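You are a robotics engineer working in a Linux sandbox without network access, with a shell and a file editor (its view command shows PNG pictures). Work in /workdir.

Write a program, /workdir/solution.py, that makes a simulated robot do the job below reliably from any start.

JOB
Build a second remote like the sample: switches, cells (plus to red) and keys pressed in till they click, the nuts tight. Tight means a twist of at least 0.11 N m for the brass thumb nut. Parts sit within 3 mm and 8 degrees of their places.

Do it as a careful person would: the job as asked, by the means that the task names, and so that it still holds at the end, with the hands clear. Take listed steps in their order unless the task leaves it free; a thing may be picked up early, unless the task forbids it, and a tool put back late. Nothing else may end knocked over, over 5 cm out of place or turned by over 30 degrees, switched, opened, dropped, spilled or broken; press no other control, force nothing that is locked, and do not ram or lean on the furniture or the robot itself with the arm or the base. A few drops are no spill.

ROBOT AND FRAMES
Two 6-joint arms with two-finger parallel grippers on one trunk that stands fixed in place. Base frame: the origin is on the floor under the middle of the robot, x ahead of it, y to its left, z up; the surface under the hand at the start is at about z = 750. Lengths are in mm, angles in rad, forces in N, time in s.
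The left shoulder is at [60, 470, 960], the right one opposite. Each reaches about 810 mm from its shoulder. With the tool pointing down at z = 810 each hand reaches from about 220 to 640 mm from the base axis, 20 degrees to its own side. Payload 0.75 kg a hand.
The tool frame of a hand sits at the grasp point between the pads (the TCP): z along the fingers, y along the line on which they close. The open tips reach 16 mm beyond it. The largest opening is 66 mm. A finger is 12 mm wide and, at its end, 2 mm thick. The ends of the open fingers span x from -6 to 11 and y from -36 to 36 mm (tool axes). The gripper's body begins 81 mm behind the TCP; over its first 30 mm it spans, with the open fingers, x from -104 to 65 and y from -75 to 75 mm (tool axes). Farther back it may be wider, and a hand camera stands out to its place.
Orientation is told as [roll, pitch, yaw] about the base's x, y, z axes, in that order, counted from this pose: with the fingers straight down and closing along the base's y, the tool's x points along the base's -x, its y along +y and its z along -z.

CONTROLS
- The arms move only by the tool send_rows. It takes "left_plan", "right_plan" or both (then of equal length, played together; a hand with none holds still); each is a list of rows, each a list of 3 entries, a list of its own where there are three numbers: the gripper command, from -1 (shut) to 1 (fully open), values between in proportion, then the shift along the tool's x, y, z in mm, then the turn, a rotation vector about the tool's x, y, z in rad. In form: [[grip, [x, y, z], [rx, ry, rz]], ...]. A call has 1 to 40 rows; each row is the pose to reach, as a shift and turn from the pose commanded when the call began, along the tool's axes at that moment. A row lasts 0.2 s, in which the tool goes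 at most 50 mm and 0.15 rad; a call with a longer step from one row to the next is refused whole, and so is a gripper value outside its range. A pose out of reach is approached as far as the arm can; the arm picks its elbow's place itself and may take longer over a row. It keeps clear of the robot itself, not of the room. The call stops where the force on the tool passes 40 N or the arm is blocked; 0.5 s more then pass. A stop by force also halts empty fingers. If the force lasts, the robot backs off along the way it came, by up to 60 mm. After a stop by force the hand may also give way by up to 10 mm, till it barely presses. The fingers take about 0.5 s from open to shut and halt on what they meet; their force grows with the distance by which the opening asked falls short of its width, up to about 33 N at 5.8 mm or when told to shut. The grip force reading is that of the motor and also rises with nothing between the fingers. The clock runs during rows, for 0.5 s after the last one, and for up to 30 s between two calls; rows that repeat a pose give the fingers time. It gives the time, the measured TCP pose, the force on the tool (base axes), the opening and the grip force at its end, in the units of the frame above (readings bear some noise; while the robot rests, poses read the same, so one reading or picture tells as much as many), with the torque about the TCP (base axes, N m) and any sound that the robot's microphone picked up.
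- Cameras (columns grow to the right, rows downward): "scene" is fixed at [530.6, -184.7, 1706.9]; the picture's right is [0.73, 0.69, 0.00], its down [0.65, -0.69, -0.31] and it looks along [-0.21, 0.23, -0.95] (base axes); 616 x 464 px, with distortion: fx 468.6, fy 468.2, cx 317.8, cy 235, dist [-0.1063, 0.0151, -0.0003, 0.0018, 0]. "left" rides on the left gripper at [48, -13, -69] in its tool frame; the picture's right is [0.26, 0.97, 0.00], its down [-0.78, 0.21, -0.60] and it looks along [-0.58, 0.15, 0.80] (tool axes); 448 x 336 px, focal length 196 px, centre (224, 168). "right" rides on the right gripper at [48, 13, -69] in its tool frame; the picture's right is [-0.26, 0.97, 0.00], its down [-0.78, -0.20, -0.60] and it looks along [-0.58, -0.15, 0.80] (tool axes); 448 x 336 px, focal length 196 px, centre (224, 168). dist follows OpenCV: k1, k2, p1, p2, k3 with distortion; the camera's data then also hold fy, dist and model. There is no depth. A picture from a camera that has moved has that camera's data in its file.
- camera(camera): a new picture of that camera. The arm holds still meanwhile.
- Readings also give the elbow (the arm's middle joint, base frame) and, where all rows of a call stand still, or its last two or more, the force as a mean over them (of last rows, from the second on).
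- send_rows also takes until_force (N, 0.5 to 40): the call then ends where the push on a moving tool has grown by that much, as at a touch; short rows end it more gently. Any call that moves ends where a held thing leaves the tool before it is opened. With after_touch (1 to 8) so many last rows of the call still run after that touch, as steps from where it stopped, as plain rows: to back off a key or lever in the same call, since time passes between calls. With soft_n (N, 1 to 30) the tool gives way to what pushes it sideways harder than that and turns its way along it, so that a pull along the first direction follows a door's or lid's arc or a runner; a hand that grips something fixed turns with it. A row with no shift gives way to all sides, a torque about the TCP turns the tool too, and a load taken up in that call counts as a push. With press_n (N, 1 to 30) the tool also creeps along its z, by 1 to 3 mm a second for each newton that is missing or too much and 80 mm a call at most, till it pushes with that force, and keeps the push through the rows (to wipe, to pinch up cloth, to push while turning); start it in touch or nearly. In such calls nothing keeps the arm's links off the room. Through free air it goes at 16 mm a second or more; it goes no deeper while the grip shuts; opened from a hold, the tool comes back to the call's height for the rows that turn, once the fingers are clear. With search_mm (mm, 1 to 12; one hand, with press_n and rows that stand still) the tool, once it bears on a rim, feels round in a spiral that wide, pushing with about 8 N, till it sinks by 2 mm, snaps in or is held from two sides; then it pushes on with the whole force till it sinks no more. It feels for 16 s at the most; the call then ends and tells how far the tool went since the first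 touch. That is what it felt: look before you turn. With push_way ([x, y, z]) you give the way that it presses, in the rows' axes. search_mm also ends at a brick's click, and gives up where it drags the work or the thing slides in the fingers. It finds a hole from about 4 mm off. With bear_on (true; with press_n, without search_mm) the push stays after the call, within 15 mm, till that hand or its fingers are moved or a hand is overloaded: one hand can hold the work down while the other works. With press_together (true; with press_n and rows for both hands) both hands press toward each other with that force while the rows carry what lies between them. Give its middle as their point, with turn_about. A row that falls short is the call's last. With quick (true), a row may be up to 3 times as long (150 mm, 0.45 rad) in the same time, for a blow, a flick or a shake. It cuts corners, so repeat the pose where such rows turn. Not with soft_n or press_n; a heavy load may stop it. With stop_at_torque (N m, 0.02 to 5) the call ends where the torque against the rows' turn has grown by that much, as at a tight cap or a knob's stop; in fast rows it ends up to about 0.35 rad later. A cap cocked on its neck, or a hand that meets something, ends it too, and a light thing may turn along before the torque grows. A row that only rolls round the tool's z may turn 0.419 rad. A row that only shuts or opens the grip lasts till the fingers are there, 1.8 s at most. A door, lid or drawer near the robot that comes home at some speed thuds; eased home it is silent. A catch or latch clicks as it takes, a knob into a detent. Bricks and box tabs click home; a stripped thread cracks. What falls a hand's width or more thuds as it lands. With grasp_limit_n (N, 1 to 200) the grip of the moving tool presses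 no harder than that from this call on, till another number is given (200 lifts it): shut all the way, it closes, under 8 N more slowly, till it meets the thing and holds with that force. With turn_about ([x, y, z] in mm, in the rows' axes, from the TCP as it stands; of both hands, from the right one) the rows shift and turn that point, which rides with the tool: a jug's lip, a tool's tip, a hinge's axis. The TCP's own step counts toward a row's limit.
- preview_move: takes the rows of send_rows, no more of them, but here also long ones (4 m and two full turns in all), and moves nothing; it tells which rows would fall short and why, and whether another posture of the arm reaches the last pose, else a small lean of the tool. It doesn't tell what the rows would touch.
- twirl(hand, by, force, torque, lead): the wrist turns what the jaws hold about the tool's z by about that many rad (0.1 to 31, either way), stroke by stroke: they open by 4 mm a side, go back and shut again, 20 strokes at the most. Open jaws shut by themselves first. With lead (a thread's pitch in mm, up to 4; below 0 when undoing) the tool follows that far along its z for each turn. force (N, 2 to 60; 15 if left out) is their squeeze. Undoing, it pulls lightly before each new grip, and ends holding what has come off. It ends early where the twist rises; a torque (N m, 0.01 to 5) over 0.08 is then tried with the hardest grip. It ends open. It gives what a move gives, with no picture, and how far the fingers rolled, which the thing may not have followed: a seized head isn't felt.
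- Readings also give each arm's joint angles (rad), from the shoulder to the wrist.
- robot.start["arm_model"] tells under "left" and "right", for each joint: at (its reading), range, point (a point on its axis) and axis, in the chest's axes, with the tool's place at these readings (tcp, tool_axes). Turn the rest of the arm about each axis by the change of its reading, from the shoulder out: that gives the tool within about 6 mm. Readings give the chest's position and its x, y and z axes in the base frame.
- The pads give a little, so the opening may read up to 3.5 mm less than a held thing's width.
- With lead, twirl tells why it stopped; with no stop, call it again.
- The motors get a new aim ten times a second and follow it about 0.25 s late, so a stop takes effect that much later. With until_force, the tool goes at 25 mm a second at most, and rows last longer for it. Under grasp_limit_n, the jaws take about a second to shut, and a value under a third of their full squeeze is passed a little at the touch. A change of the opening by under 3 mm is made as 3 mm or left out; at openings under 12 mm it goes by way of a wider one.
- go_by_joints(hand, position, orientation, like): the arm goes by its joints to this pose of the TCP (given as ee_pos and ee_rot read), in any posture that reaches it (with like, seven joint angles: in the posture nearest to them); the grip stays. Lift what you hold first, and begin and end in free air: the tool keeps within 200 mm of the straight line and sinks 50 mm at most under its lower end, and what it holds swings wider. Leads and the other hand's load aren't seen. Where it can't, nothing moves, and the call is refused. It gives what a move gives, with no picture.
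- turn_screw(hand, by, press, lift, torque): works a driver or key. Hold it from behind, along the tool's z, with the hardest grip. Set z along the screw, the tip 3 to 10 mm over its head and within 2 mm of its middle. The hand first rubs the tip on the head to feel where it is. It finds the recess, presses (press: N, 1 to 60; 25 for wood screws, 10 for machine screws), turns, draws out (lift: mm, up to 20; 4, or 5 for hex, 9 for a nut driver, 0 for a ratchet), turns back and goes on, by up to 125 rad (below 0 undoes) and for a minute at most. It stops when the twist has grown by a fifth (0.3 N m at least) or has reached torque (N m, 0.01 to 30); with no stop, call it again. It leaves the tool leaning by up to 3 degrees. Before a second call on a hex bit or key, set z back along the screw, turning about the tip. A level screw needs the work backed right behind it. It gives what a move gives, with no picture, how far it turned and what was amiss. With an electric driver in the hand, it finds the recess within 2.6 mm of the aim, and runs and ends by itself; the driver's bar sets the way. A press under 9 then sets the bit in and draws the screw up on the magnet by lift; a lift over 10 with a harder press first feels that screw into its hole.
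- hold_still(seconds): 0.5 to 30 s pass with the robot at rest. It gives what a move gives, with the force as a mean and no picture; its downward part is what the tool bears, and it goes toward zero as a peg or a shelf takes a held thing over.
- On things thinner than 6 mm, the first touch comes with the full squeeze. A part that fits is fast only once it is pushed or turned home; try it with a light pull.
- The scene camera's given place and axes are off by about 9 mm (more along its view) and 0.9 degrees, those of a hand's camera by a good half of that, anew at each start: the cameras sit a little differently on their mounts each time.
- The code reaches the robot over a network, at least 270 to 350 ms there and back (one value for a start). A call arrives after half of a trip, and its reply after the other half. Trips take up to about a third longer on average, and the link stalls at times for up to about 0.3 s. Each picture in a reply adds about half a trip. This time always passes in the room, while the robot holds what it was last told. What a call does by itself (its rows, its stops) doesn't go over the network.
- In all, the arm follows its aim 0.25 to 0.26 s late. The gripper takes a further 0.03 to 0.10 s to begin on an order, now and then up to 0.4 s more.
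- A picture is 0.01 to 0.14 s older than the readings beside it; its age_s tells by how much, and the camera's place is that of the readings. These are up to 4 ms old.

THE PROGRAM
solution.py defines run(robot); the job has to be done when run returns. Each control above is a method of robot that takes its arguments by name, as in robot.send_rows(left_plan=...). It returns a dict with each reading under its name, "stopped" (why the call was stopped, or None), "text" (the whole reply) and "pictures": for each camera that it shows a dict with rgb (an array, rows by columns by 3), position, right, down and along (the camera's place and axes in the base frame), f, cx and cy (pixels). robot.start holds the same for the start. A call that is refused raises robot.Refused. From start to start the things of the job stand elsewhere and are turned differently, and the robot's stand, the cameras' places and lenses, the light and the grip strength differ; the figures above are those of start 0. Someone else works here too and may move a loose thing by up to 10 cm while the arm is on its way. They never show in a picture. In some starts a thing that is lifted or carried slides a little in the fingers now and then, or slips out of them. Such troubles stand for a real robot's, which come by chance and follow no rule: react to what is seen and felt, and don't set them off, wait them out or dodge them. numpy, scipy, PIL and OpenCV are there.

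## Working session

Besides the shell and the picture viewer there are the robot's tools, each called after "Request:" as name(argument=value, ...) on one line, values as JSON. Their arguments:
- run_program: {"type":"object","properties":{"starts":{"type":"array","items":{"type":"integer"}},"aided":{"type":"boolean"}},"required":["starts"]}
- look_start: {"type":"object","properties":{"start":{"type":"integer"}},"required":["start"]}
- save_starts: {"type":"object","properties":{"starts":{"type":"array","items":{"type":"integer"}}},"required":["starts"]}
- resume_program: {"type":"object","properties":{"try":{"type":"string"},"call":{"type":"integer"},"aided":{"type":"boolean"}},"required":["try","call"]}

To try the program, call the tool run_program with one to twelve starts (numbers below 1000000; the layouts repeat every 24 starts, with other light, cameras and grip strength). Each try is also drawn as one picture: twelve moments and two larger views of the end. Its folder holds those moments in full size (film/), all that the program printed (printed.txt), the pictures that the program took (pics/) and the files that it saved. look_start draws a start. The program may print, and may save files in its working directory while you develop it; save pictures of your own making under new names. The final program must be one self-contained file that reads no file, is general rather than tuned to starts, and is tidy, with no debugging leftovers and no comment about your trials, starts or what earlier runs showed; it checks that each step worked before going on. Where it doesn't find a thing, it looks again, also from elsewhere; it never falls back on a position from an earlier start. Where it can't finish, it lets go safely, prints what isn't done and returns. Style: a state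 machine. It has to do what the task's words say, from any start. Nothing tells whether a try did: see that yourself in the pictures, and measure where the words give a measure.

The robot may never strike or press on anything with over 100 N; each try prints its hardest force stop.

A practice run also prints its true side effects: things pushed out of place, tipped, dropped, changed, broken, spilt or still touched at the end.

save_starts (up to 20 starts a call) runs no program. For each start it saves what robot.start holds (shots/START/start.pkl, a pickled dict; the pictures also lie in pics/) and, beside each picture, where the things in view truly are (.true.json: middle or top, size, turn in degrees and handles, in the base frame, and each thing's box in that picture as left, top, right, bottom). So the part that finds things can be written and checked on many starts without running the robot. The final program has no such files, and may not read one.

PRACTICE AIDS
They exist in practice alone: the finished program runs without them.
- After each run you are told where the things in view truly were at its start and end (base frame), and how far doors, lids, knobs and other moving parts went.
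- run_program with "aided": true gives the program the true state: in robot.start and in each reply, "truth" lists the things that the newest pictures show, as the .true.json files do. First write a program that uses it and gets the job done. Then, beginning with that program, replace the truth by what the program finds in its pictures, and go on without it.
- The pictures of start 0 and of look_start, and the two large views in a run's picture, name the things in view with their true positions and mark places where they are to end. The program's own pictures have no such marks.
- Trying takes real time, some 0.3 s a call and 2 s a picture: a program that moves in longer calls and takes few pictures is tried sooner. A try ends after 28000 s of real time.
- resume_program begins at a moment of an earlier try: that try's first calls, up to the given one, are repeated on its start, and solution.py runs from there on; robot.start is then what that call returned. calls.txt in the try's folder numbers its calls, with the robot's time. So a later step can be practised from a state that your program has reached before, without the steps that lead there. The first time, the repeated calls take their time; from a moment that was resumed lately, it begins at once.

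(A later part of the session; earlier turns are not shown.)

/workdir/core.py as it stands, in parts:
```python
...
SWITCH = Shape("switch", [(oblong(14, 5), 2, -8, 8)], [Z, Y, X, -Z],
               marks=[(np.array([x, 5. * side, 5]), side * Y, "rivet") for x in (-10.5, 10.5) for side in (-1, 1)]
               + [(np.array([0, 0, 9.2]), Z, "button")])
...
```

```bash
cd /workdir; cat src/80_job.py src/90_run.py
```

```text
# ---------------------------------------------------------------------------- the job

class Fit:
    """How parts of one shape go into the case; the heights count from their seats."""

    def __init__(self, entry, inside, release=0.):
        self.entry = entry                      # where the part first meets the case
        self.inside = inside                    # below which it has surely found its way in
        self.release = release                  # how far the fingers take it without force


FITS = {SWITCH: Fit(5.9, 3.2), CELL: Fit(13., 4.8, 3.), PLATE: Fit(16., 3.), KEY: Fit(4.8, 2.4), NUT: Fit(11., 7.5, 4.)}
KINDS = ([(SWITCH, "black")] * 8 + [(CELL, "orange")] * 2 + [(PLATE, "pale green")]
         + [(KEY, colour) for colour in KEY_COLOURS] + [(NUT, "brass")] * 2)
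PITCH = .8                                      # of the studs' thread
STROKE = 2.8                                    # how far the wrist turns to either side
TIGHT = .14                                     # the twist to be felt on a nut after the turn has ended, in N m


class Job:
    """A state machine: each state is a method that returns the next state, or None at the end."""
    MOST_SETBACKS = 40

    def __init__(self, robot):
        self.robot, self.bench = robot, Bench()
        self.chance = np.random.default_rng(0)
        self.hands, self.hand = [Hand(robot, name) for name in ("left", "right")], None
        self.scene = robot.start["pictures"]["scene"]
        self.todo = None                        # the seats yet to be filled, in order: (shape, colour, seat)
        self.spots = BENCH_SPOTS                # what the next survey has to show
        self.part = self.plan = self.seat = None
        self.held = self.origin = None          # the part's pose in the hand, and the one that it was taken from
        self.strokes = 0                        # begun on the nut that is on its stud
        self.home = self.stand = None           # the case's pose as it was found, and for the work on the nuts
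        self.views = []
        self.failed, self.setbacks = None, 0

    def run(self):
        state = self.set_up
        while state:
            state = self.step(state)

    def step(self, state):
        try:
            return state()
        except (Setback, self.robot.Refused) as trouble:
            print(f"Setback in {state.__name__}: {trouble}")
            self.failed, self.setbacks = state.__name__, self.setbacks + 1
            if state in (self.give_up, self.finish):
                return self.report
            return self.recover if self.setbacks < self.MOST_SETBACKS else self.give_up

    # ------------------------------------------------------------------------ shared steps

    def use(self, hand):
        """Makes this the hand at work, with the other one out of its way."""
        if self.hand not in (None, hand):
            self.hand.park(self.bench.relief())
        self.hand = hand
        return hand

    def look(self):
        view = self.hand.look(self.bench.case)
        if self.bench.case.lost:
            raise Setback("the case is not where it was")
        return view

    def look_at_part(self):
        """Adds a view of the part from another side."""
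        part, relief = self.part, self.bench.relief()
        tool = self.hand.vantage(part.place, relief, self.views, max(125, 2 * part.shape.radius),
                                 part.pose[:3, 0] * (part.shape is CELL))
        self.hand.travel(tool, relief, WIDEST)
        self.views.append(self.look())

    def open_seats(self):
        return [seat for shape, colour, seat in self.todo if (shape, colour) == (self.part.shape, self.part.colour)]

    def make_plan(self):
        seats = self.bench.case.pose @ np.array(self.open_seats())
        self.plan = plan_move(self.part.shape, self.part.pose, shifted(seats, FITS[self.part.shape].release * Z),
                              self.hands, self.bench.relief(self.part))

    def survey_round(self, place):
        self.spots = BENCH_SPOTS[np.linalg.norm(BENCH_SPOTS[:, :2] - place[:2], axis=1) < 125]
        return self.survey

    def hold(self, held):
        """Notes how the part lies in the fingers; None if they are empty."""
        self.held, self.hand.load = held, np.zeros((0, 3))
        if held is not None:
            self.hand.load = carry(held, np.vstack([self.part.shape.corners, self.part.shape.points]))

    def has_slipped(self):
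        return self.held is not None and self.hand.opening < self.plan.width - 4

    def regard(self, doubt):
        """Looks how the part lies in the fingers now."""
        part, view = self.part, self.look()
        if self.has_slipped():
            raise Setback(f"the {part.shape.name} has slipped out")
        self.hold(fit_held(part.shape, part.layer, view, self.hand.tool, self.held, doubt))
        part.pose = self.hand.tool @ self.held

    def close_fingers(self, tool, up, width):
        """Comes down round a thing and grips it."""
        hand = self.hand
        hand.move(shifted(tool, 7 * up), 7)
        hand.settle(shifted(tool, 7 * up), (.8, .8, 2), 2)
        hand.move(tool, 3)
        hand.settle(tool, (1., 1., 1.), 2)
        if hand.miss(tool).max() > 2.5:
            raise Setback("the fingers do not get down round the part")
        opening = hand.grip
        hand.set_grip(0, 3)
        if not width - 4 < hand.opening < width + 2:
            hand.set_grip(opening, 2)
            raise Setback("the fingers missed the part")

    def let_go(self, play, rise=24):
        """Opens the fingers and takes them straight up."""
        hand = self.hand
        hand.relax()
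        hand.set_grip(min(self.plan.width + play, WIDEST), 2)
        self.hold(None)
        hand.move(shifted(hand.tool, rise * Z), 5)

    def over_seat(self, height):
        """The tool pose that holds the part this high over its seat; after each miss it aims a little elsewhere."""
        count = self.part.misses % 10
        aside = .5 * np.sqrt(count) * np.array([np.cos(2.4 * count), np.sin(2.4 * count),
                                                .7 * np.sin(4.1 * count) / self.part.shape.radius])
        return shifted(level_stepped(self.bench.case.pose @ self.seat, aside) @ inverse(self.held), height * Z)

    def height(self):
        """How high the part in the fingers is over its seat."""
        return (self.hand.tool @ self.held)[2, 3] - self.seat[2, 3]

    def press_till_click(self, forces):
        hand = self.hand
        for force in forces:
            if "snap" not in hand.heard and hand.force[2] < 31:
                hand.press(force)
        self.bench.case.unsettle(2)

    def bear_on_nut(self, force):
        """Presses on the nut in the fingers, and holds the case in its place by it."""
        aside = self.stand @ self.seat - self.hand.tool @ self.held
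        self.hand.press(force, np.clip(aside[:2, 3], -3, 3))

    def follow_nut(self):
        """Notes where the fingers have taken the nut, and the case with it."""
        case = self.bench.case
        self.part.pose = self.hand.tool @ self.held
        case.pose = shifted(case.pose, (self.part.pose - case.pose @ self.seat)[:3, 3] * [1, 1, 0])
        case.unsettle(2)

    def elbow_bends(self, cases):
        """For each hand, pose of the case and nut yet to be turned: the elbow's angle over that nut."""
        places = carry(cases, [seat[:3, 3] + 30 * Z for shape, _, seat in self.todo if shape is NUT])
        return np.array([hand.elbow_bend(places) for hand in self.hands])

    def drag_case(self, goal):
        """Takes the case by its plate and draws it over the board to a pose."""
        case, relief = self.bench.case, self.bench.relief()
        plate = next(part for part in self.bench.parts if part.shape is PLATE).seat
        hand, grip = plan_drag(case.pose @ plate, goal @ plate, self.hands, relief)
        self.use(hand).travel(shifted(case.pose @ plate @ grip, 25 * Z), relief, WIDEST)
        self.look()
        self.close_fingers(case.pose @ plate @ grip, Z, GRIPS[PLATE].widths[0])
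        hand.move(goal @ plate @ grip, 3)
        hand.relax()
        case.pose = goal
        case.unsettle(3)
        hand.set_grip(WIDEST, 2)
        hand.move(shifted(hand.tool, 30 * Z), 5)
        self.look()

    # ------------------------------------------------------------------------ the states: finding things

    def set_up(self):
        """Finds the board, and where each hand and its camera truly are."""
        if self.failed:
            for hand in self.hands:
                hand.follow(np.linspace(hand.joints, hand.PARKED, 25))
            self.hand, self.scene = None, self.robot.camera(camera="scene")["pictures"]["scene"]
        board = locate_board(self.scene)
        for hand in self.hands:
            self.use(hand).calibrate(board, self.bench.relief())
        return self.survey

    def survey(self):
        """Takes pictures of the spots in question and finds the things in them."""
        spots, self.spots, views = self.spots, BENCH_SPOTS, []
        relief, worker = self.bench.relief(), self.hand
        plans = survey_plan(self.hands, spots, 3, 185, self.chance)
        for hand in sorted(self.hands, key=lambda hand: hand is not worker):
            tools = list(plans[hand])
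            while tools:
                tool = tools.pop(hand.effort(np.array(tools)).argmin())
                self.use(hand).travel(tool, relief, None if len(hand.load) else WIDEST)
                views.append(hand.look())
        at_work = self.part if self.held is not None or self.strokes else None
        self.bench.take_stock(views, [(shape, colour) for shape, colour, _ in self.todo] if self.todo else KINDS, at_work)
        if self.todo is None:
            kinds = KINDS[:11] + [(KEY, colour) for colour in self.bench.order] + KINDS[15:]
            seats = SWITCH_SEATS + CELL_SEATS + [PLATE_SEAT] + KEY_SEATS + NUT_SEATS
            self.todo = [(*kind, seat) for kind, seat in zip(kinds, seats)]
        if self.todo and self.todo[0][0] is not NUT:
            self.home = self.bench.case.first_pose
        if not at_work:
            return self.choose
        if self.strokes:
            return self.grip_nut
        self.use(self.plan.hand)
        return self.set_aside if self.plan.seat is None else self.bring

    def choose(self):
        """Picks the next part: switches, cells, the plate, keys, nuts."""
        case = self.bench.case.pose
        if not self.todo:
            return self.check_case
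        if self.todo[0][0] is NUT:
            self.stand = case
            if self.elbow_bends(case).max(0).min() < .58:
                return self.draw_case_near
        kinds = [(shape, colour) for shape, colour, _ in self.todo if shape is self.todo[0][0]]
        loose = [part for part in self.bench.parts if part.seat is None and (part.shape, part.colour) in kinds]
        for self.part in sorted(loose, key=lambda part: (part.setbacks, np.linalg.norm(part.place - case[:3, 3]))):
            self.make_plan()
            if self.plan:
                self.use(self.plan.hand)
                return self.inspect
        self.part = None
        raise Setback(f"no {kinds[0][0].name} is in sight that a hand can take and fit")

    def inspect(self):
        """Looks at the part from near by, to find just how it lies."""
        part, self.views = self.part, []
        self.look_at_part()
        for _ in range(3):
            self.look_at_part()
            found, score = self.bench.match(part.shape, part.colour, self.views, part.place, 6.)
            if score > .55:
                part.pose = plus_first(self.views, found.pose, part.pose) if part.shape is CELL else found.pose
                self.make_plan()
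                return self.take if self.plan else self.choose
        self.bench.parts.remove(part)
        raise Setback(f"the {part.colour} {part.shape.name} is not where it was")

    # ------------------------------------------------------------------------ the states: moving a part

    def take(self):
        part, plan = self.part, self.plan
        hand, opening = self.use(plan.hand), min(plan.width + plan.play, WIDEST)
        tool = part.pose @ plan.grip
        up = unit(Z - tool[2, 1] * tool[:3, 1])
        hand.travel(shifted(tool, 20 * up), self.bench.relief(), opening)
        view = self.look()
        part.pose = polish(part.shape, part.layer, self.views + [view, view], part.pose, spread(.7, .02))
        if colour_share([view], carry(part.pose, part.shape.corners * .4), part.colour) < .4:
            raise Setback(f"the {part.shape.name} is no longer under the fingers")
        self.close_fingers(part.pose @ plan.grip, up, plan.width)
        self.origin = part.pose
        self.hold(squeezed(inverse(hand.tool) @ part.pose, inverse(plan.grip)))
        hand.move(shifted(hand.tool, 22 * up), 6)
        if plan.seat is None:
            return self.put_down
        seat = self.open_seats()[plan.seat]
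        self.seat = seat @ nearest_like(part.shape, inverse(self.bench.case.pose @ seat) @ plan.goal)
        if part.shape is PLATE:                 # its edges show best here, over the white board
            self.regard(.7)
        return self.bring

    def set_aside(self):
        """Picks a free spot for the part in the fingers, or else the one that it came from."""
        opening = min(self.plan.width + self.plan.play, WIDEST)
        goal = plan_rest(self.part.shape, self.held, self.hand, opening, self.bench.relief(self.part))
        self.plan.goal, self.plan.seat = self.origin if goal is None else goal, None
        return self.put_down

    def put_down(self):
        """Puts the part down, to take it anew."""
        part, plan, hand = self.part, self.plan, self.hand
        hand.travel(shifted(plan.goal @ inverse(self.held), 15 * Z), self.bench.relief(part))
        self.regard(.7)
        goal = plan.goal @ inverse(self.held)
        hand.move(shifted(goal, 4 * Z), 6)
        hand.lower(shifted(goal, -.3 * Z))
        part.pose = laid_flat(part.shape, hand.tool @ self.held)
        self.let_go(plan.play)
        return self.inspect

    def bring(self):
        """Brings the part over its seat, high enough to be clear of the case wherever that stands."""
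        part, hand = self.part, self.hand
        if part.shape is NUT:                   # with the camera toward the case
            seats = self.seat @ GRIPS[NUT].likes
            tools = self.bench.case.pose @ seats @ inverse(self.held)
            outward = unit(tools[:, :3, 3] - self.bench.case.pose[:3, 3])
            self.seat = seats[(hand.strain(tools) - (tools[:, :3, 0] * outward).sum(1)).argmin()]
        bottom = carry(self.seat, part.shape.corners)[:, 2].min()
        hand.travel(self.over_seat(STUD_TOP + 9 - bottom), self.bench.relief(part))
        self.regard(.25 if part.shape is PLATE else .7)
        return self.aim

    # ------------------------------------------------------------------------ the states: fitting a part

    def aim(self):
        """Holds the part just over its seat, by what the camera shows of both."""
        part, hand, fit = self.part, self.hand, FITS[self.part.shape]
        seated = self.over_seat(fit.release)
        room = self.bench.relief(part).room(seated, self.plan.width + 2, 0)
        if not hand.reaches(seated) or room < -2 or -seated[2, 2] < STEEPEST_FIT - .05:
            raise Setback(f"the {part.shape.name} has slid too far in the fingers")
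        hand.move(self.over_seat(fit.entry + 3.5), 6)
        self.regard(.25 if part.shape is PLATE else .5)
        hand.settle(self.over_seat(fit.entry + 2.5), (.45, .45, 1.5), 5)
        return self.insert

    def insert(self):
        """Lowers the part, and lifts it again if it stands on the rim."""
        part, hand, fit = self.part, self.hand, FITS[self.part.shape]
        hand.heard = ""
        hand.lower(self.over_seat(fit.entry - 4.3))
        if self.height() < fit.entry - 2.2 and "snap" not in hand.heard:
            hand.lower(shifted(hand.tool, (fit.release - self.height() - .5) * Z))
        self.bench.case.unsettle(1.5)
        if "snap" in hand.heard or self.height() < fit.inside:
            return self.press if part.shape in (SWITCH, KEY) else self.release
        part.misses += 1
        hand.relax()
        hand.move(shifted(hand.tool, (fit.entry + 4 - self.height()) * Z), 3)
        if part.misses % 7 == 0:
            raise Setback(f"the {part.shape.name} does not go in")
        return self.aim

    def press(self):
        """Presses the part home in the fingers."""
        self.press_till_click((8, 13, 18, 22))
        return self.release

    def release(self):
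        part, hand = self.part, self.hand
        part.pose = hand.tool @ self.held
        self.let_go(TIGHT_PLAY)
        if part.shape is NUT:
            self.strokes = 1
            return self.grip_nut
        return self.check_plate if part.shape is PLATE else self.record if "snap" in hand.heard else self.poke

    def poke(self):
        """Presses the part home with the finger tips; one that stays too high is taken anew."""
        hand, part = self.hand, self.part
        self.look()
        seat = self.bench.case.pose @ self.seat
        top = seat[2, 3] + (6 if part.shape is KEY else part.shape.corners[:, 2].max())
        turns, leans = box((-np.pi / 2, np.pi / 2), np.arange(-.4, .41, .1), [0]).T[:2]
        axes = tool_axes(np.arctan2(seat[1, 0], seat[0, 0]) + turns, leans)
        tools = frame(np.r_[seat[:2, 3], top] - axes @ TIP, axes)
        tool = tools[(.3 * hand.effort(tools) + hand.strain(tools) + 3 * np.abs(leans)).argmin()]
        hand.travel(shifted(tool, 14 * Z), self.bench.relief(), 13)
        self.look()
        hand.move(shifted(tool, 6 * Z), 4)
        hand.settle(shifted(tool, 6 * Z), (.7, .7, 2), 2)
        hand.lower(tool)
        self.press_till_click((8, 14, 20, 25, 29))
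        is_home = "snap" in hand.heard or hand.miss(tool)[2] < 1.2 and hand.force[2] > 15
        hand.relax()
        hand.move(shifted(hand.tool, 24 * Z), 5)
        if not is_home:
            raise Setback(f"the {part.shape.name} does not click in")
        return self.record

    def check_plate(self):
        """Looks how the plate lies on its posts, since the keys have to follow its slots."""
        part, self.views = self.part, []
        part.pose = frame(np.r_[part.place[:2], self.seat[2, 3]], laid_flat(PLATE, part.pose)[:3, :3])
        for _ in range(2):
            self.look_at_part()
        part.pose = polish(PLATE, part.layer, self.views, part.pose, level_doubt(.8, .01))
        if part.likeness(self.views) < .25:
            raise Setback("the plate does not lie on its posts")
        seat = inverse(self.bench.case.pose) @ part.pose
        self.todo = [(shape, colour, seat @ inverse(self.seat) @ goal if shape is KEY else goal)
                     for shape, colour, goal in self.todo]
        self.seat = seat
        return self.record

    def turn_nut(self):
        """Turns the nut by one stroke of the wrist, in small steps once it is near the plate."""
        hand = self.hand
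        free = (self.height() - 1.2) * 2 * np.pi / PITCH
        self.bear_on_nut(6)
        twists = [0]
        while (left := STROKE + hand.side * hand.joints[5]) > .05:
            turn = min(left, np.clip(free, .08, 1.2))
            hand.roll(turn, .145)
            free -= turn
            twists.append(hand.twist)
            if max(twists[-1] - .04, np.mean(twists[-2:])) > .11:
                return self.tighten
        return self.swing_back

    def tighten(self):
        """Bears down on the nut, so that the case holds against the twist, and feels whether it is tight."""
        self.bear_on_nut(10)
        twists = []
        for _ in range(3):
            self.hand.roll(.025, .145)
            twists.append(self.hand.twist)
        if np.mean(twists[1:]) < TIGHT:
            return self.turn_nut
        self.follow_nut()
        self.bench.case.swing(self.part.place, -.05)
        self.let_go(TIGHT_PLAY)
        return self.record

    def swing_back(self):
        """Lets go of the nut and turns the wrist back over it."""
        self.follow_nut()
        self.let_go(TIGHT_PLAY, 8)
        self.hand.roll(self.hand.side * self.hand.joints[5] - STROKE, .4)
        self.strokes += 1
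        return self.grip_nut if self.strokes < 20 else self.give_up

    def grip_nut(self):
        """Takes the nut on its stud with the tool along the stud and the wrist turned back."""
        part, place = self.part, (self.bench.case.pose @ self.seat)[:3, 3]
        hand = self.use(max(self.hands, key=lambda hand: hand.elbow_bend(place + 30 * Z)))
        if hand.elbow_bend(place + 30 * Z) < .5:
            return self.draw_case_near
        above = hand.upright(place + 32 * Z, STROKE)
        if (np.abs(step_between(hand.tool, above)) > [6, 6, 15, .2, .2, .2]).any():
            hand.travel(above, self.bench.relief(), self.plan.width + TIGHT_PLAY)
        view = self.look()
        guess = frame(np.r_[(self.bench.case.pose @ self.seat)[:2, 3], part.place[2]])
        part.pose = polish(NUT, part.layer, [view], guess, spread([.4, .4, 2], .003), (4, 3, 2))
        self.close_fingers(hand.upright(part.place + 18 * Z, STROKE), Z, self.plan.width)
        self.hold(inverse(hand.tool) @ part.pose)
        return self.turn_nut

    def draw_case_near(self):
        """Draws the case to where a hand can point straight down at each stud."""
        shifts = box(np.arange(-48, 49, 4), np.arange(-60, 61, 4), [0])
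        cases = shifted(self.bench.case.pose, shifts)
        lack = np.maximum(.68 - self.elbow_bends(cases).max(0).min(-1), 0)
        self.stand = cases[(1000 * lack + np.linalg.norm(shifts, axis=1)).argmin()]
        self.drag_case(self.stand)
        return self.grip_nut if self.strokes else self.choose

    def check_case(self):
        """Looks at the finished remote, and draws it back to its place if it is off that."""
        case = self.bench.case
        self.hand.travel(self.hand.vantage(case.pose[:3, 3], self.bench.relief(), distance=170), self.bench.relief(), WIDEST)
        self.look()
        off = step_between(case.pose, self.home)
        if np.linalg.norm(off[:2]) > 25 or abs(off[5]) > .25:
            self.drag_case(self.home)
        return self.finish

    def record(self):
        """Notes that the part is in its seat."""
        self.part.seat, self.strokes = self.seat, 0
        self.todo = [(shape, colour, seat) for shape, colour, seat in self.todo
                     if shape is not self.part.shape or np.linalg.norm(seat[:3, 3] - self.seat[:3, 3]) > 8]
        return self.choose

    # ------------------------------------------------------------------------ the states: trouble and the end

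    def recover(self):
        """Takes the hand up after a setback, and picks the way to go on."""
        hand, part = self.hand, self.part
        if self.failed == "set_up" or self.todo is None:
            return self.set_up if self.failed == "set_up" else self.survey
        if part:
            part.setbacks += 1
        slipped = self.has_slipped()
        if self.failed in ("insert", "press") and self.held is not None and not slipped:
            if self.height() < FITS[part.shape].inside:
                return self.release
        if hand.grip == 0 and (slipped or self.strokes or self.held is None):
            hand.relax()
            hand.set_grip(min(hand.opening + TIGHT_PLAY, WIDEST), 2)
            self.hold(None)
        if hand.tool[2, 3] < 80:
            hand.relax()
            hand.move(shifted(hand.tool, 22 * Z), 5)
        if self.bench.case.lost or not part or self.failed == "survey":
            return self.survey
        if self.strokes:
            return self.grip_nut
        if slipped:
            self.bench.parts.remove(part)
            return self.survey_round(hand.tool[:3, 3])
        if self.held is not None:
            return self.set_aside
        return self.inspect if self.failed in ("poke", "check_plate") else self.survey_round(part.place)

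    def give_up(self):
        """Puts down what the hand holds."""
        if self.held is not None:
            if not self.strokes and not self.has_slipped():
                self.set_aside()()
            else:
                self.let_go(TIGHT_PLAY)
        return self.finish

    def finish(self):
        if self.hand and self.hand.calibration:
            self.hand.park(self.bench.relief())
        return self.report

    def report(self):
        left = Counter(f"{colour} {shape.name}" for shape, colour, *_ in (KINDS if self.todo is None else self.todo))
        print("Not fitted: " + ", ".join(f"{count} x {name}" for name, count in left.items()) if left
              else "The remote is built.")


def run(robot):
    Job(robot).run()
```

```bash
cd /workdir; cat exp/drive.py exp/spy.py exp/cfg.py build.py; cat tmp/dv.py tmp/sh.py tmp/st.py tmp/cl.py tmp/ins.py tmp/ed.py
```

```text
import pickle, traceback, time, io, copy
np.set_printoptions(precision=2, suppress=True, linewidth=200)
class Spy:
    """Logs every call."""
    def __init__(s, robot):
        s._r = robot; s.start = robot.start; s.Refused = robot.Refused; s.log = [('start', {}, robot.start)]; s.n = 0
    def __getattr__(s, name):
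        f = getattr(s._r, name)
        def g(**kw):
            r = f(**kw); s.n += 1; q = dict(r)
            if q.get('pictures'): q['pictures'] = {k: dict(p, rgb=cv2.imencode('.png', p['rgb'], [cv2.IMWRITE_PNG_COMPRESSION, 1])[1]) for k, p in q['pictures'].items()}
            s.log.append((name, kw, q)); return r
        return g
    def note(s, tag, data): s.log.append(('note', tag, data))
CONST = {'SWITCH': SWITCH, 'KEY': KEY, 'NUT': NUT, 'CELL': CELL, 'PLATE': PLATE}
def freeze(job):
    class P(pickle.Pickler):
        def persistent_id(s, o):
            if isinstance(o, Spy): return 'robot'
            if isinstance(o, Shape): return o.name.upper()
            if isinstance(o, type) and o.__name__ in globals() and o.__module__ == Job.__module__: return 'class ' + o.__name__
    views, job.views = job.views, []
    f = io.BytesIO(); P(f).dump(job); job.views = views; return f.getvalue()
def thaw(data, robot, names=None):
    names = names or globals()
    class U(pickle.Unpickler):
        def persistent_load(s, k): return robot if k == 'robot' else names[k.split()[-1]]
    return U(io.BytesIO(data)).load()
def watch(robot):
    place = Hand.place
    def logged(h, shot, case=None, *a):
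        before = h.calibration.tool(shot[1]); cb = case and case.pose
        v = place(h, shot, case, *a); job = robot.job; p = job.part
        idx = max(i for i, e in enumerate(robot.log) if e[0] == 'camera' and h.name in e[2]['pictures'] and np.allclose(e[2]['pictures'][h.name]['position'], shot[0]['position']))
        robot.note('look', dict(tag=robot.state, hand=h.name, idx=idx, opening=shot[2], pose=v.pose, mount=h.mount, case=case and case.pose, cb=cb, marks=(v.board_marks, v.case_marks), step=step_between(before, h.calibration.tool(shot[1])), part=p and (p.shape.name, p.layer, p.pose), held=job.held, n=robot.n))
        return v
    Hand.place = logged
_print = print
def run(robot):
    spy = Spy(robot); watch(spy)
    def say(*a, **k):
        if str(a[0]).startswith('Setback'): spy.note('setback', a[0][11:]); a = (f'[{spy.n}]', a[0][11:150])
        _print(*a, **k)
    globals()['print'] = say
    try:
        if RESUME:
            name, call = RESUME
            if callable(name): name = name(robot)
            st = [c for c in pickle.load(open(f'/workdir/runs/{name}/states.pkl', 'rb')) if c[0] <= call][-1]
            assert st[0] == call, st[:2]
            job = thaw(st[2], spy); state = getattr(job, st[1]); spy.n = call
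        else:
            job = Job(spy); state = job.set_up
        spy.job = job; states = []
        state = globals().get('patch', lambda j, s: s)(job, state)
        while state:
            spy.state = state.__name__
            states.append((spy.n, state.__name__, freeze(job))); spy.note('state', (spy.n, state.__name__))
            if STOP(job, state.__name__, len(states)): break
            state = job.step(state)
    except Exception: print(traceback.format_exc()[-1200:])
    finally:
        pickle.dump(spy.log, open('log.pkl', 'wb')); pickle.dump(states, open('states.pkl', 'wb'))
RESUME = None
def STOP(job, state, n): return job.setbacks > 5
import pickle, traceback, time
np.set_printoptions(precision=2, suppress=True, linewidth=200)
class Spy:
    """Logs every call."""
    def __init__(s, robot):
        s._r = robot; s.start = robot.start; s.Refused = robot.Refused; s.log = [('start', {}, robot.start)]; s.n = 0
    def __getattr__(s, name):
        f = getattr(s._r, name)
        def g(**kw):
            r = f(**kw); s.n += 1
            s.log.append((name, kw, r)); return r
        return g
    def note(s, tag, data): s.log.append(('note', tag, data))
    def dump(s): pickle.dump(s.log, open('log.pkl', 'wb'))
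def run(robot):
    spy = Spy(robot)
    try: main(spy)
    except Exception: print(traceback.format_exc()[-1500:])
    finally: spy.dump()
def restore(robot, run, tag='state', k=-1):
    """Rebuilds the hands from the log of the try that is resumed."""
    L = pickle.load(open('/workdir/runs/' + run + '/log.pkl', 'rb'))
    st = [d for kk, t, d in L if kk == 'note' and t == tag][k]
    first = robot.start
    robot.start = L[0][2]; robot.log[0] = L[0]
    hands = []
    for name, mount, cal, command in st:
        h = Hand(robot, name, cal['state'][:4]); h.mount = mount; h.calibration.__dict__.update(cal); h.command = command
        h.take_in(first); h.grip = h.opening
        hands.append(h)
    return hands, L
def keep(robot, hands):
    import copy
    robot.note('state', [(h.name, h.mount, copy.deepcopy(h.calibration.__dict__), h.command) for h in hands])
def tip_at(p, axes): return frame(np.array(p, float) - axes @ TIP, axes)
RESUME = ('016_start68', 176)
def STOP(job, state, n): return job.setbacks > 1
def screw_on(self):
    hand = self.hand; tops = [4.5]; case = self.bench.case
    def axis(): return carry(hand.tool, [TIP * Z])[0]
    def roll(goal, pace, force, **o):
        back = np.clip(home[:2] - axis()[:2], -3, 3)
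        start = hand.pressing(force) + np.linalg.solve(hand.tip_slopes(), np.r_[back, 0, 0, 0, 0])
        try: hand.send(np.linspace(start, np.r_[start[:5], goal], 2 + int(abs(goal - start[5]) / pace)), **o); return False
        except Setback as e: print('\n', e, hand.reply['text'][:0]); return True
    hand.heard = ''
    hand.lower(self.over_seat(8)); hand.lower(self.over_seat(3)); home = axis()
    def step(d, force, fresh=True):
        if fresh: roll(hand.joints[5] - d * hand.side, .04, force)
        else: c = joints_at(hand.side, hand.command); hand.send(c + np.outer([.5, 1], [0, 0, 0, 0, 0, -d * hand.side]))
        T = [hand.reply['left_ft_torque'][2]]
        for _ in range(3): hand.take_in(self.robot.hold_still(seconds=.5)); T.append(hand.reply['left_ft_torque'][2])
        case.unsettle(5); self.look(); yaw = np.arctan2(case.pose[1, 0], case.pose[0, 0])
        print(f'j5 {hand.joints[5]:.3f} e {1000*(hand.joints[5]-joints_at(hand.side, hand.command)[5]):.0f} F {hand.force[2]:.0f} T {np.mean(T):.3f} z {axis()[2]:.1f} yaw {yaw:.3f} {hand.heard}'); return yaw
    for k in range(11):
        if tops[-1] < -.2:
            roll(hand.joints[5] - 2.2 * hand.side, .145, 6); y0 = step(.1, 6)
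            for i in range(25):
                if abs(step(.1, 6, False) - y0) > .04: break
            for force in (0, 6, 12, 18, 24):
                print('force', force); hand.press(force); step(.04, force, False)
            print('back'); step(-.04, 0, False); step(-.04, 0, False)
            hand.relax(); hand.set_grip(28, 2); hand.move(shifted(hand.tool, 6 * Z), 6); print('free'); step(.1, 0, False); step(.1, 0, False); step(-.1, 0, False)
            return
        roll(-2.8 * hand.side, .145, 6, stop_at_torque=.1)
        case.pose = shifted(case.pose, (axis() - (case.pose @ self.seat)[:3, 3]) * [1, 1, 0]); case.unsettle(2)
        hand.relax(); hand.set_grip(28, 2); hand.load = np.zeros((0, 3))
        hand.move(shifted(hand.tool, 6 * Z), 6)
        hand.roll(2.8 * hand.side, .4)
        v = self.look(); c = case.pose
        P = polish(NUT, 'yellow', [v], shifted(c @ self.seat, tops[-1] * Z), spread([.4, .4, 2], .003), (4, 3, 2)); tops.append(P[2, 3] - self.seat[2, 3])
        yaw = np.arctan2(-hand.tool[1, 0], -hand.tool[0, 0])
        goal = frame((c @ self.seat)[:3, 3] + (tops[-1] + 18) * Z, tool_axes(yaw, 0.))
        hand.move(goal, 3); hand.settle(goal, (1, 1, 1), 2); hand.set_grip(0, 3); print(round(tops[-1], 1), self.robot.n, end='; ')
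Job.screw_on = screw_on
import glob,sys
parts=sorted(glob.glob('/workdir/src/[0-9]*.py'))
extra=[a for a in sys.argv[1:] if a.endswith('.py')]
src=''.join(open(p).read() for p in parts)
open('/workdir/core.py','w').write(src)
if extra or 'final' in sys.argv:
    open('/workdir/solution.py','w').write(src+''.join('\n\n'+open(e).read() for e in extra))
import sys,pickle,glob,time,io;sys.path.insert(0,'/workdir');sys.path.insert(0,'/workdir/tmp')
from core import *
import core
from mos import mosaic
np.set_printoptions(precision=2,suppress=True,linewidth=200)
SHAPES={s.name:s for s in(SWITCH,KEY,NUT,CELL,PLATE)}
def rdir(run): return sorted(glob.glob(f'/workdir/runs/{run}*'))[0] if not glob.glob(f'/workdir/runs/{run}') else f'/workdir/runs/{run}'
def load(run): return pickle.load(open(rdir(run)+'/log.pkl','rb'))
def notes(L,tag): return [d for k,t,d in L if k=='note' and t==tag]
class Dummy:
    def __init__(s,L): s.start=L[0][2]
def states(run): return pickle.load(open(rdir(run)+'/states.pkl','rb'))
def thaw(data,robot=None):
    class U(pickle.Unpickler):
        def persistent_load(s,k): return robot if k=='robot' else getattr(core,k.split()[-1])
    return U(io.BytesIO(data)).load()
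def pic(L,idx,hand):
    p=L[idx][2]['pictures'][hand]; return dict(p,rgb=cv2.imdecode(p['rgb'],1))
def mkview(L,d):
    v=View(pic(L,d['idx'],d['hand']),d['mount'])
    for piece,side in itertools.product(FINGER,(-1,1)): v.cover(on_finger(piece,side,d['opening']))
    v.pose=d['pose'];balance(v);v.d=d;v.tool=v.pose@inverse(d['mount']);v.board_marks,v.case_marks=d['marks'];return v
def looks(L,f=lambda d:True): return [mkview(L,d) for d in notes(L,'look') if f(d)]
def big(v,k=2,gamma=1.):
    return cv2.resize((255*(v.rgb/255)**gamma).astype(np.uint8),None,fx=k,fy=k,interpolation=cv2.INTER_CUBIC)
def dots(im,uv,k,col=(255,0,0),r=1):
    for p in uv:
        if abs(p).max()<3000: cv2.circle(im,(int((p[0]*k-.5)*8),int((p[1]*k-.5)*8)),int(r*8),col,-1,cv2.LINE_AA,3)
def draw_shape(im,v,shape,P,k,col=(255,0,255)):
    o,c=facing(shape,v,P[None]);p=v.project(carry(P,shape.points));dots(im,p[(o[0]!=0)|(c[0]>.3)],k,col)
def draw_case(im,v,case,k):
    P=[box((x-14,x+14),(y-5,y+5),[SOCKET_RIM]) for x in SOCKET_X for y in SOCKET_Y]+[np.array([[PLATE_X,y,STUD_TOP] for y in POST_Y])]
    for p in P:
        p=carry(case,p)
        if ((p-v.position)@v.pose[:3,2]).min()>10: dots(im,v.project(p),k,(255,0,0))
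def crop(im,c,k,w,h):
    x,y=np.int32(np.array(c)*k);im=np.pad(im,((h,h),(w,w),(0,0)));x=int(np.clip(x,0,im.shape[1]-2*w));y=int(np.clip(y,0,im.shape[0]-2*h));return im[y+h-h//2:y+h+h//2,x+w-w//2:x+w+w//2]
def origin(L):
    T=L[0][2].get('truth')
    return np.array([t['centre'] for t in T if 'plate' in t['name']][0])+[-60,220,-11] if T else None
# sh.py RUN k cols a b [crop] [nodraw] : looks between calls a and b
from dv import *
L=load(sys.argv[1]);k=float(sys.argv[2]);cols=int(sys.argv[3]);a,b=int(sys.argv[4]),int(sys.argv[5]);ims=[];lab=[]
opt=sys.argv[6:];tags=[o for o in opt if o not in('nodraw',) and not o.isdigit()];cr=[int(o) for o in opt if o.isdigit()]
for v in looks(L,lambda d:a<=d['n']<=b and (not tags or d['tag'] in tags)):
    im=big(v,k,.75);d=v.d
    P=d['part'] and (v.tool@d['held'] if d['held'] is not None else d['part'][2])
    if 'nodraw' not in opt:
        if d['case'] is not None: draw_case(im,v,d['case'],k)
        if d['part']: draw_shape(im,v,SHAPES[d['part'][0]],P,k)
    if cr and d['part']: im=crop(im,v.project(P[:3,3]),k,cr[0],cr[-1])
    ims.append(im);lab.append(f"{d['n']} {d['tag']} {d['hand'][0]} {d['marks'][0]} {d['marks'][1]}")
mosaic(ims,cols,'tmp/a.png',labels=lab)
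# st.py RUN : state list
from dv import *
L=load(sys.argv[1]);a=int(sys.argv[2]) if sys.argv[2:] else 0;b=int(sys.argv[3]) if sys.argv[3:] else 1e9;o=[];n=0
for k,t,d in L:
    if k=='note' and t=='state':
        n=d[0]
        if a<=n<=b:o.append(('\n' if d[1]=='choose' else '')+f'{d[0]}:{d[1]}')
    if k=='note' and t=='setback' and a<=n<=b:o.append(f'<{d[:60]}>')
print(' '.join(o))
# cl.py RUN a b : calls, with the acting hand's tip in board frame
from dv import *
L=load(sys.argv[1]);S=states(sys.argv[1]);n=S[0][0];a,b=int(sys.argv[2]),int(sys.argv[3]);st=''
for k,kw,r in L[1:]:
    if k=='note':
        if kw=='state' and a<=n<=b: print('--',r[1])
        continue
    n+=1
    if a<=n<=b:
        if k=='camera': print(n,'camera',r.get('heard',''));continue
        h='left' if 'left_plan' in kw or kw.get('hand')=='left' else 'right';pl=kw.get(h+'_plan')
        job=thaw([s for s in S if s[0]>=n][0][2] if S[-1][0]>=n else S[-1][2]);H=[x for x in job.hands if x.name==h][0];H.take_in(r)
        print(n,h[0],k[:4],r['t'],len(pl) if pl else {x:y for x,y in kw.items() if x!='hand'},'tip',carry(H.tool,[TIP])[0].round(1),'F',np.round(H.force,1),'T',r[h+'_ft_torque'],r[h+'_grip_width'],r['stopped'] or '',[l for l in r['text'].split('\n') if not l.startswith(('t:', 'left_', 'right_', 'chest','left joints','right joints'))] or '')
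# ins.py RUNGLOB : height/force through insert..press
from dv import *
for run in sorted(glob.glob('runs/'+sys.argv[1]+'*')):
    run=run[5:];L=load(run);S=states(run);calls=[e for e in L[1:] if e[0]!='note'];n0=S[0][0]
    for i,(n,st,data) in enumerate(S):
        if st=='insert' and (len(sys.argv)<3 or thaw(data).part.shape.name in sys.argv[2:]):
            j=thaw(data);end=([x[0] for x in S[i+1:] if x[1] in('check','recover','poke','choose','screw_on')]+[n+8])[0];o=[];seat=j.bench.case.pose@j.seat
            for k,kw,r in calls[n-n0:end-n0-2]:
                if k=='camera': o.append('cam');continue
                j.hand.take_in(r);s=step_between(seat,j.hand.tool@j.held);o.append(f"{s[2]:.1f}/{j.hand.force[2]:.0f}({s[0]:.1f},{s[1]:.1f}){r.get('heard','')}")
            print(run[4:],n,j.part.shape.name,' '.join(o))
def sub(f,*pairs):
    f='/workdir/src/'+f;s=open(f).read()
    for a,b in pairs:
        assert s.count(a)==1,(f,a,s.count(a));s=s.replace(a,b)
    open(f,'w').write(s)
def between(f,a,b,new):
    f='/workdir/src/'+f;s=open(f).read();assert s.count(a)==1,(a,s.count(a));i=s.index(a);j=s.index(b,i) if b else len(s)
    open(f,'w').write(s[:i]+new+s[j:])
```

```bash
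cd /workdir; cat > exp/cfg.py <<'EOF'
RESUME = None
def STOP(job, state, n):
    if job.todo and job.todo[0][0] is SWITCH: job.todo = [t for t in job.todo if t[0] is not SWITCH]
    return job.setbacks > 4 or n > 260
EOF
python3 build.py exp/drive.py exp/cfg.py; python3 -c "import solution"
```

```text
(no output)
```

Request:
run_program(starts=[0,2,5,8,10,13])

```text
start 0: the program ran to its end; ended at 963 s after 442 calls; force stops 0; side effects: none; picture: runs/021_start0/film.png
truly, at the start (base frame, mm): clear key plate middle [434.0, -70.0, 770.0], turned -90.0 degrees; key switch middle [286.0, 24.0, 764.0], turned 84.0 degrees; key switch middle [255.0, 68.0, 755.0], turned 164.0 degrees; key switch middle [472.0, 275.0, 764.0], turned 28.0 degrees; key switch middle [350.0, 320.0, 764.0], turned -63.0 degrees; key switch middle [473.0, 160.0, 764.0], turned -38.0 degrees; key switch middle [450.0, 343.0, 764.0], turned -15.0 degrees; key switch middle [253.0, 259.0, 759.0], turned 174.0 degrees; key switch middle [407.0, 272.0, 764.0], turned 160.0 degrees; orange cell middle [439.0, -215.0, 766.0], turned -90.0 degrees; orange cell middle [391.0, -215.0, 766.0], turned -90.0 degrees; brass thumb nut middle [361.0, -282.0, 760.0], turned -1.0 degrees; brass thumb nut middle [472.0, -267.0, 766.0], turned -160.0 degrees; blue rocker key middle [279.0, -30.0, 768.0], turned 1.0 degrees; red rocker key middle [279.0, -181.0, 768.0], turned -55.0 degrees; green rocker key middle [291.0, -262.0, 768.0], turned 156.0 degrees
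truly, at the end (base frame, mm): clear key plate middle [396.0, 150.0, 790.0], turned 90.0 degrees; key switch middle [286.0, 24.0, 764.0], turned 87.0 degrees; key switch middle [255.0, 68.0, 755.0], turned 164.0 degrees; key switch middle [472.0, 275.0, 764.0], turned 29.0 degrees; key switch middle [350.0, 320.0, 764.0], turned -66.0 degrees; key switch middle [472.0, 161.0, 764.0], turned -38.0 degrees; key switch middle [450.0, 343.0, 764.0], turned -15.0 degrees; key switch middle [407.0, 272.0, 764.0], turned 160.0 degrees; orange cell middle [342.0, 116.0, 776.0], turned -90.0 degrees; brass thumb nut middle [361.0, -282.0, 760.0], turned -1.0 degrees; brass thumb nut middle [472.0, -267.0, 766.0], turned -160.0 degrees; blue rocker key middle [279.0, -30.0, 768.0], turned 1.0 degrees; red rocker key middle [279.0, -181.0, 768.0], turned -55.0 degrees; green rocker key middle [291.0, -262.0, 768.0], turned 156.0 degrees; black rocker key middle [396.0, 99.0, 797.0], turned -90.0 degrees; remote case middle [381.0, 150.0, 781.0], turned -90.0 degrees
[10] set_up: the left camera does not show the board's grid
[268] take: the fingers do not get down round the part
[365] poke: the key does not click in
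[403] poke: the key does not click in
[442] poke: the key does not click in

start 2: the program ran to its end; ended at 993 s after 453 calls; force stops 0; side effects: none; picture: runs/021_start2/film.png
truly, at the start (base frame, mm): clear key plate middle [434.0, -170.0, 770.0], turned -90.0 degrees; key switch middle [505.0, 267.0, 755.0], turned 14.0 degrees; key switch middle [477.0, 165.0, 764.0], turned -25.0 degrees; key switch middle [496.0, -17.0, 759.0], turned 6.0 degrees; key switch middle [290.0, 108.0, 764.0], turned -16.0 degrees; key switch middle [277.0, 340.0, 764.0], turned -165.0 degrees; key switch middle [287.0, 257.0, 764.0], turned -87.0 degrees; key switch middle [416.0, 185.0, 764.0], turned 81.0 degrees; key switch middle [273.0, 179.0, 764.0], turned 145.0 degrees; orange cell middle [439.0, -315.0, 766.0], turned -90.0 degrees; orange cell middle [391.0, -315.0, 766.0], turned -90.0 degrees; brass thumb nut middle [452.0, -366.0, 766.0], turned 81.0 degrees; brass thumb nut middle [369.0, -233.0, 766.0], turned 32.0 degrees; blue rocker key middle [368.0, -178.0, 768.0], turned 57.0 degrees; red rocker key middle [486.0, 88.0, 766.0], turned -87.0 degrees; green rocker key middle [385.0, -379.0, 765.0], turned -145.0 degrees
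truly, at the end (base frame, mm): clear key plate middle [434.0, -170.0, 770.0], turned -90.0 degrees; key switch middle [505.0, 267.0, 755.0], turned 14.0 degrees; key switch middle [477.0, 165.0, 764.0], turned -25.0 degrees; key switch middle [496.0, -17.0, 759.0], turned 6.0 degrees; key switch middle [290.0, 108.0, 764.0], turned -16.0 degrees; key switch middle [277.0, 340.0, 764.0], turned -166.0 degrees; key switch middle [287.0, 257.0, 764.0], turned -90.0 degrees; key switch middle [416.0, 185.0, 764.0], turned 83.0 degrees; key switch middle [273.0, 179.0, 764.0], turned 145.0 degrees; orange cell middle [294.0, 50.0, 766.0], turned -112.0 degrees; orange cell middle [344.0, 17.0, 776.0], turned -91.0 degrees; brass thumb nut middle [452.0, -366.0, 766.0], turned 81.0 degrees; brass thumb nut middle [369.0, -233.0, 766.0], turned 32.0 degrees; blue rocker key middle [368.0, -178.0, 768.0], turned 57.0 degrees; red rocker key middle [488.0, 88.0, 765.0], turned -88.0 degrees; green rocker key middle [385.0, -381.0, 764.0], turned -143.0 degrees
[211] insert: the cell does not go in
[222] inspect: the case is not where it was
[369] insert: the cell does not go in
[383] inspect: the case is not where it was
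[453] inspect: the case is not where it was

start 5: the program ran to its end; ended at 1232 s after 597 calls; force stops 0; side effects: rm cell0 is still touched; picture: runs/021_start5/film.png
truly, at the start (base frame, mm): clear key plate middle [434.0, -120.0, 770.0], turned -90.0 degrees; key switch middle [420.0, 288.0, 764.0], turned 9.0 degrees; key switch middle [477.0, 195.0, 764.0], turned 9.0 degrees; key switch middle [274.0, 339.0, 764.0], turned 95.0 degrees; key switch middle [268.0, 63.0, 764.0], turned -179.0 degrees; key switch middle [309.0, -24.0, 764.0], turned 107.0 degrees; key switch middle [273.0, 228.0, 764.0], turned 152.0 degrees; key switch middle [354.0, 275.0, 764.0], turned 168.0 degrees; key switch middle [284.0, 178.0, 764.0], turned 134.0 degrees; orange cell middle [439.0, -265.0, 766.0], turned -90.0 degrees; orange cell middle [391.0, -265.0, 766.0], turned -90.0 degrees; brass thumb nut middle [491.0, -65.0, 757.0], turned 39.0 degrees; brass thumb nut middle [288.0, -276.0, 766.0], turned 151.0 degrees; blue rocker key middle [329.0, -306.0, 768.0], turned -163.0 degrees; red rocker key middle [279.0, -138.0, 768.0], turned -154.0 degrees; green rocker key middle [282.0, -188.0, 768.0], turned -80.0 degrees
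truly, at the end (base frame, mm): clear key plate middle [434.0, -120.0, 770.0], turned -90.0 degrees; key switch middle [420.0, 288.0, 764.0], turned 10.0 degrees; key switch middle [477.0, 195.0, 764.0], turned 9.0 degrees; key switch middle [275.0, 339.0, 764.0], turned 80.0 degrees; key switch middle [257.0, 67.0, 755.0], turned 51.0 degrees; key switch middle [309.0, -24.0, 764.0], turned 104.0 degrees; key switch middle [273.0, 228.0, 764.0], turned 152.0 degrees; key switch middle [354.0, 275.0, 764.0], turned 167.0 degrees; key switch middle [284.0, 178.0, 764.0], turned 132.0 degrees; orange cell middle [352.0, 144.0, 793.0], turned -99.0 degrees; orange cell middle [340.0, 74.0, 776.0], turned -97.0 degrees; brass thumb nut middle [491.0, -65.0, 757.0], turned 39.0 degrees; brass thumb nut middle [288.0, -276.0, 766.0], turned 151.0 degrees; blue rocker key middle [329.0, -306.0, 768.0], turned -163.0 degrees; red rocker key middle [279.0, -138.0, 768.0], turned -154.0 degrees; green rocker key middle [282.0, -188.0, 768.0], turned -80.0 degrees
[179] insert: the cell does not go in
[274] insert: the cell does not go in
[360] insert: the cell does not go in
[509] insert: the cell does not go in
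[597] insert: the cell does not go in

start 8: the program ran to its end; ended at 969 s after 438 calls; force stops 0; side effects: rm cell0 is still touched; picture: runs/021_start8/film.png
truly, at the start (base frame, mm): clear key plate middle [484.0, -120.0, 770.0], turned -90.0 degrees; key switch middle [343.0, 101.0, 764.0], turned 90.0 degrees; key switch middle [465.0, 304.0, 764.0], turned -35.0 degrees; key switch middle [326.0, 164.0, 764.0], turned 97.0 degrees; key switch middle [342.0, 16.0, 764.0], turned 11.0 degrees; key switch middle [323.0, 322.0, 764.0], turned 174.0 degrees; key switch middle [529.0, 221.0, 764.0], turned 7.0 degrees; key switch middle [347.0, 220.0, 764.0], turned -155.0 degrees; key switch middle [352.0, 253.0, 764.0], turned -83.0 degrees; orange cell middle [489.0, -265.0, 766.0], turned -90.0 degrees; orange cell middle [441.0, -265.0, 766.0], turned -90.0 degrees; brass thumb nut middle [393.0, -192.0, 766.0], turned -123.0 degrees; brass thumb nut middle [425.0, -77.0, 766.0], turned 70.0 degrees; blue rocker key middle [394.0, -252.0, 768.0], turned 81.0 degrees; red rocker key middle [344.0, -59.0, 768.0], turned 81.0 degrees; green rocker key middle [331.0, -178.0, 768.0], turned -5.0 degrees
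truly, at the end (base frame, mm): clear key plate middle [484.0, -120.0, 770.0], turned -90.0 degrees; key switch middle [343.0, 100.0, 764.0], turned 100.0 degrees; key switch middle [465.0, 304.0, 764.0], turned -43.0 degrees; key switch middle [326.0, 164.0, 764.0], turned 114.0 degrees; key switch middle [323.0, 322.0, 764.0], turned 176.0 degrees; key switch middle [529.0, 221.0, 764.0], turned 7.0 degrees; key switch middle [348.0, 220.0, 764.0], turned -161.0 degrees; key switch middle [352.0, 253.0, 764.0], turned -95.0 degrees; orange cell middle [391.0, 64.0, 786.0], turned -88.0 degrees; orange cell middle [421.0, -29.0, 766.0], turned 89.0 degrees; brass thumb nut middle [393.0, -192.0, 766.0], turned -123.0 degrees; brass thumb nut middle [425.0, -77.0, 766.0], turned 70.0 degrees; blue rocker key middle [394.0, -252.0, 768.0], turned 81.0 degrees; red rocker key middle [344.0, -59.0, 768.0], turned 81.0 degrees; green rocker key middle [331.0, -178.0, 768.0], turned -5.0 degrees; black rocker key middle [338.0, -348.0, 758.0], turned -102.0 degrees
[118] take: the fingers do not get down round the part
[249] poke: the cell does not click in
[269] aim: the case is not where it was
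[348] insert: the cell does not go in
[438] insert: the cell does not go in

start 10: the program ran to its end; ended at 939 s after 459 calls; force stops 0; side effects: rm cell0 is still touched; picture: runs/021_start10/film.png
truly, at the start (base frame, mm): clear key plate middle [534.0, -120.0, 770.0], turned -90.0 degrees; key switch middle [370.0, 380.0, 764.0], turned -160.0 degrees; key switch middle [492.0, 301.0, 764.0], turned -97.0 degrees; key switch middle [577.0, 132.0, 764.0], turned 21.0 degrees; key switch middle [409.0, 200.0, 764.0], turned -178.0 degrees; key switch middle [374.0, 98.0, 764.0], turned 179.0 degrees; key switch middle [351.0, 348.0, 755.0], turned -176.0 degrees; key switch middle [370.0, 256.0, 764.0], turned -176.0 degrees; key switch middle [433.0, 261.0, 764.0], turned -17.0 degrees; orange cell middle [539.0, -265.0, 766.0], turned -90.0 degrees; orange cell middle [491.0, -265.0, 766.0], turned -90.0 degrees; brass thumb nut middle [376.0, -247.0, 766.0], turned -96.0 degrees; brass thumb nut middle [524.0, -334.0, 757.0], turned -102.0 degrees; blue rocker key middle [420.0, -311.0, 768.0], turned -147.0 degrees; red rocker key middle [436.0, -36.0, 768.0], turned -90.0 degrees; green rocker key middle [374.0, 1.0, 768.0], turned -36.0 degrees
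truly, at the end (base frame, mm): clear key plate middle [534.0, -120.0, 770.0], turned -90.0 degrees; key switch middle [370.0, 379.0, 764.0], turned -160.0 degrees; key switch middle [492.0, 301.0, 764.0], turned -98.0 degrees; key switch middle [577.0, 132.0, 764.0], turned 21.0 degrees; key switch middle [409.0, 200.0, 764.0], turned -179.0 degrees; key switch middle [374.0, 98.0, 764.0], turned 179.0 degrees; key switch middle [351.0, 348.0, 755.0], turned -176.0 degrees; key switch middle [370.0, 256.0, 764.0], turned -176.0 degrees; key switch middle [433.0, 261.0, 764.0], turned -17.0 degrees; orange cell middle [448.0, 129.0, 793.0], turned -91.0 degrees; orange cell middle [447.0, 62.0, 776.0], turned -92.0 degrees; brass thumb nut middle [376.0, -247.0, 766.0], turned -96.0 degrees; brass thumb nut middle [524.0, -334.0, 757.0], turned -102.0 degrees; blue rocker key middle [420.0, -311.0, 768.0], turned -147.0 degrees; red rocker key middle [436.0, -36.0, 768.0], turned -90.0 degrees; green rocker key middle [374.0, 1.0, 768.0], turned -36.0 degrees
[161] poke: the cell does not click in
[230] aim: the cell has slid too far in the fingers
[275] insert: the cell does not go in
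[400] aim: the cell has slid too far in the fingers
[459] insert: the cell does not go in

start 13: the program ran to its end; ended at 730 s after 323 calls; force stops 0; side effects: none; picture: runs/021_start13/film.png
truly, at the start (base frame, mm): clear key plate middle [434.0, -70.0, 770.0], turned -90.0 degrees; key switch middle [483.0, 307.0, 763.0], turned 0.0 degrees; key switch middle [276.0, 133.0, 764.0], turned -179.0 degrees; key switch middle [428.0, 325.0, 764.0], turned -73.0 degrees; key switch middle [276.0, 388.0, 764.0], turned -163.0 degrees; key switch middle [291.0, 426.0, 764.0], turned 82.0 degrees; key switch middle [491.0, 213.0, 760.0], turned 0.0 degrees; key switch middle [300.0, 331.0, 764.0], turned -12.0 degrees; key switch middle [498.0, 99.0, 755.0], turned -100.0 degrees; orange cell middle [439.0, -215.0, 766.0], turned -90.0 degrees; orange cell middle [391.0, -215.0, 766.0], turned -90.0 degrees; brass thumb nut middle [474.0, -282.0, 757.0], turned -178.0 degrees; brass thumb nut middle [499.0, -20.0, 760.0], turned 90.0 degrees; blue rocker key middle [315.0, -265.0, 768.0], turned -87.0 degrees; red rocker key middle [499.0, 173.0, 758.0], turned -59.0 degrees; green rocker key middle [336.0, -130.0, 768.0], turned -90.0 degrees
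truly, at the end (base frame, mm): clear key plate middle [434.0, -70.0, 770.0], turned -90.0 degrees; key switch middle [484.0, 307.0, 762.0], turned 0.0 degrees; key switch middle [276.0, 133.0, 764.0], turned -179.0 degrees; key switch middle [428.0, 325.0, 764.0], turned -74.0 degrees; key switch middle [275.0, 388.0, 764.0], turned -163.0 degrees; key switch middle [291.0, 426.0, 764.0], turned 83.0 degrees; key switch middle [492.0, 213.0, 760.0], turned 0.0 degrees; key switch middle [300.0, 331.0, 764.0], turned -12.0 degrees; key switch middle [498.0, 99.0, 755.0], turned -100.0 degrees; orange cell middle [439.0, -215.0, 766.0], turned -90.0 degrees; orange cell middle [339.0, 164.0, 789.0], turned -93.0 degrees; brass thumb nut middle [474.0, -282.0, 757.0], turned -178.0 degrees; brass thumb nut middle [499.0, -20.0, 760.0], turned 90.0 degrees; blue rocker key middle [315.0, -265.0, 768.0], turned -87.0 degrees; red rocker key middle [499.0, 173.0, 758.0], turned -59.0 degrees; green rocker key middle [336.0, -130.0, 768.0], turned -90.0 degrees
[169] poke: the cell does not click in
[233] poke: the cell does not click in
[244] inspect: the orange cell is not where it was
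[260] survey: the case and the sample are not both in sight
[323] survey: the case and the sample are not both in sight
```

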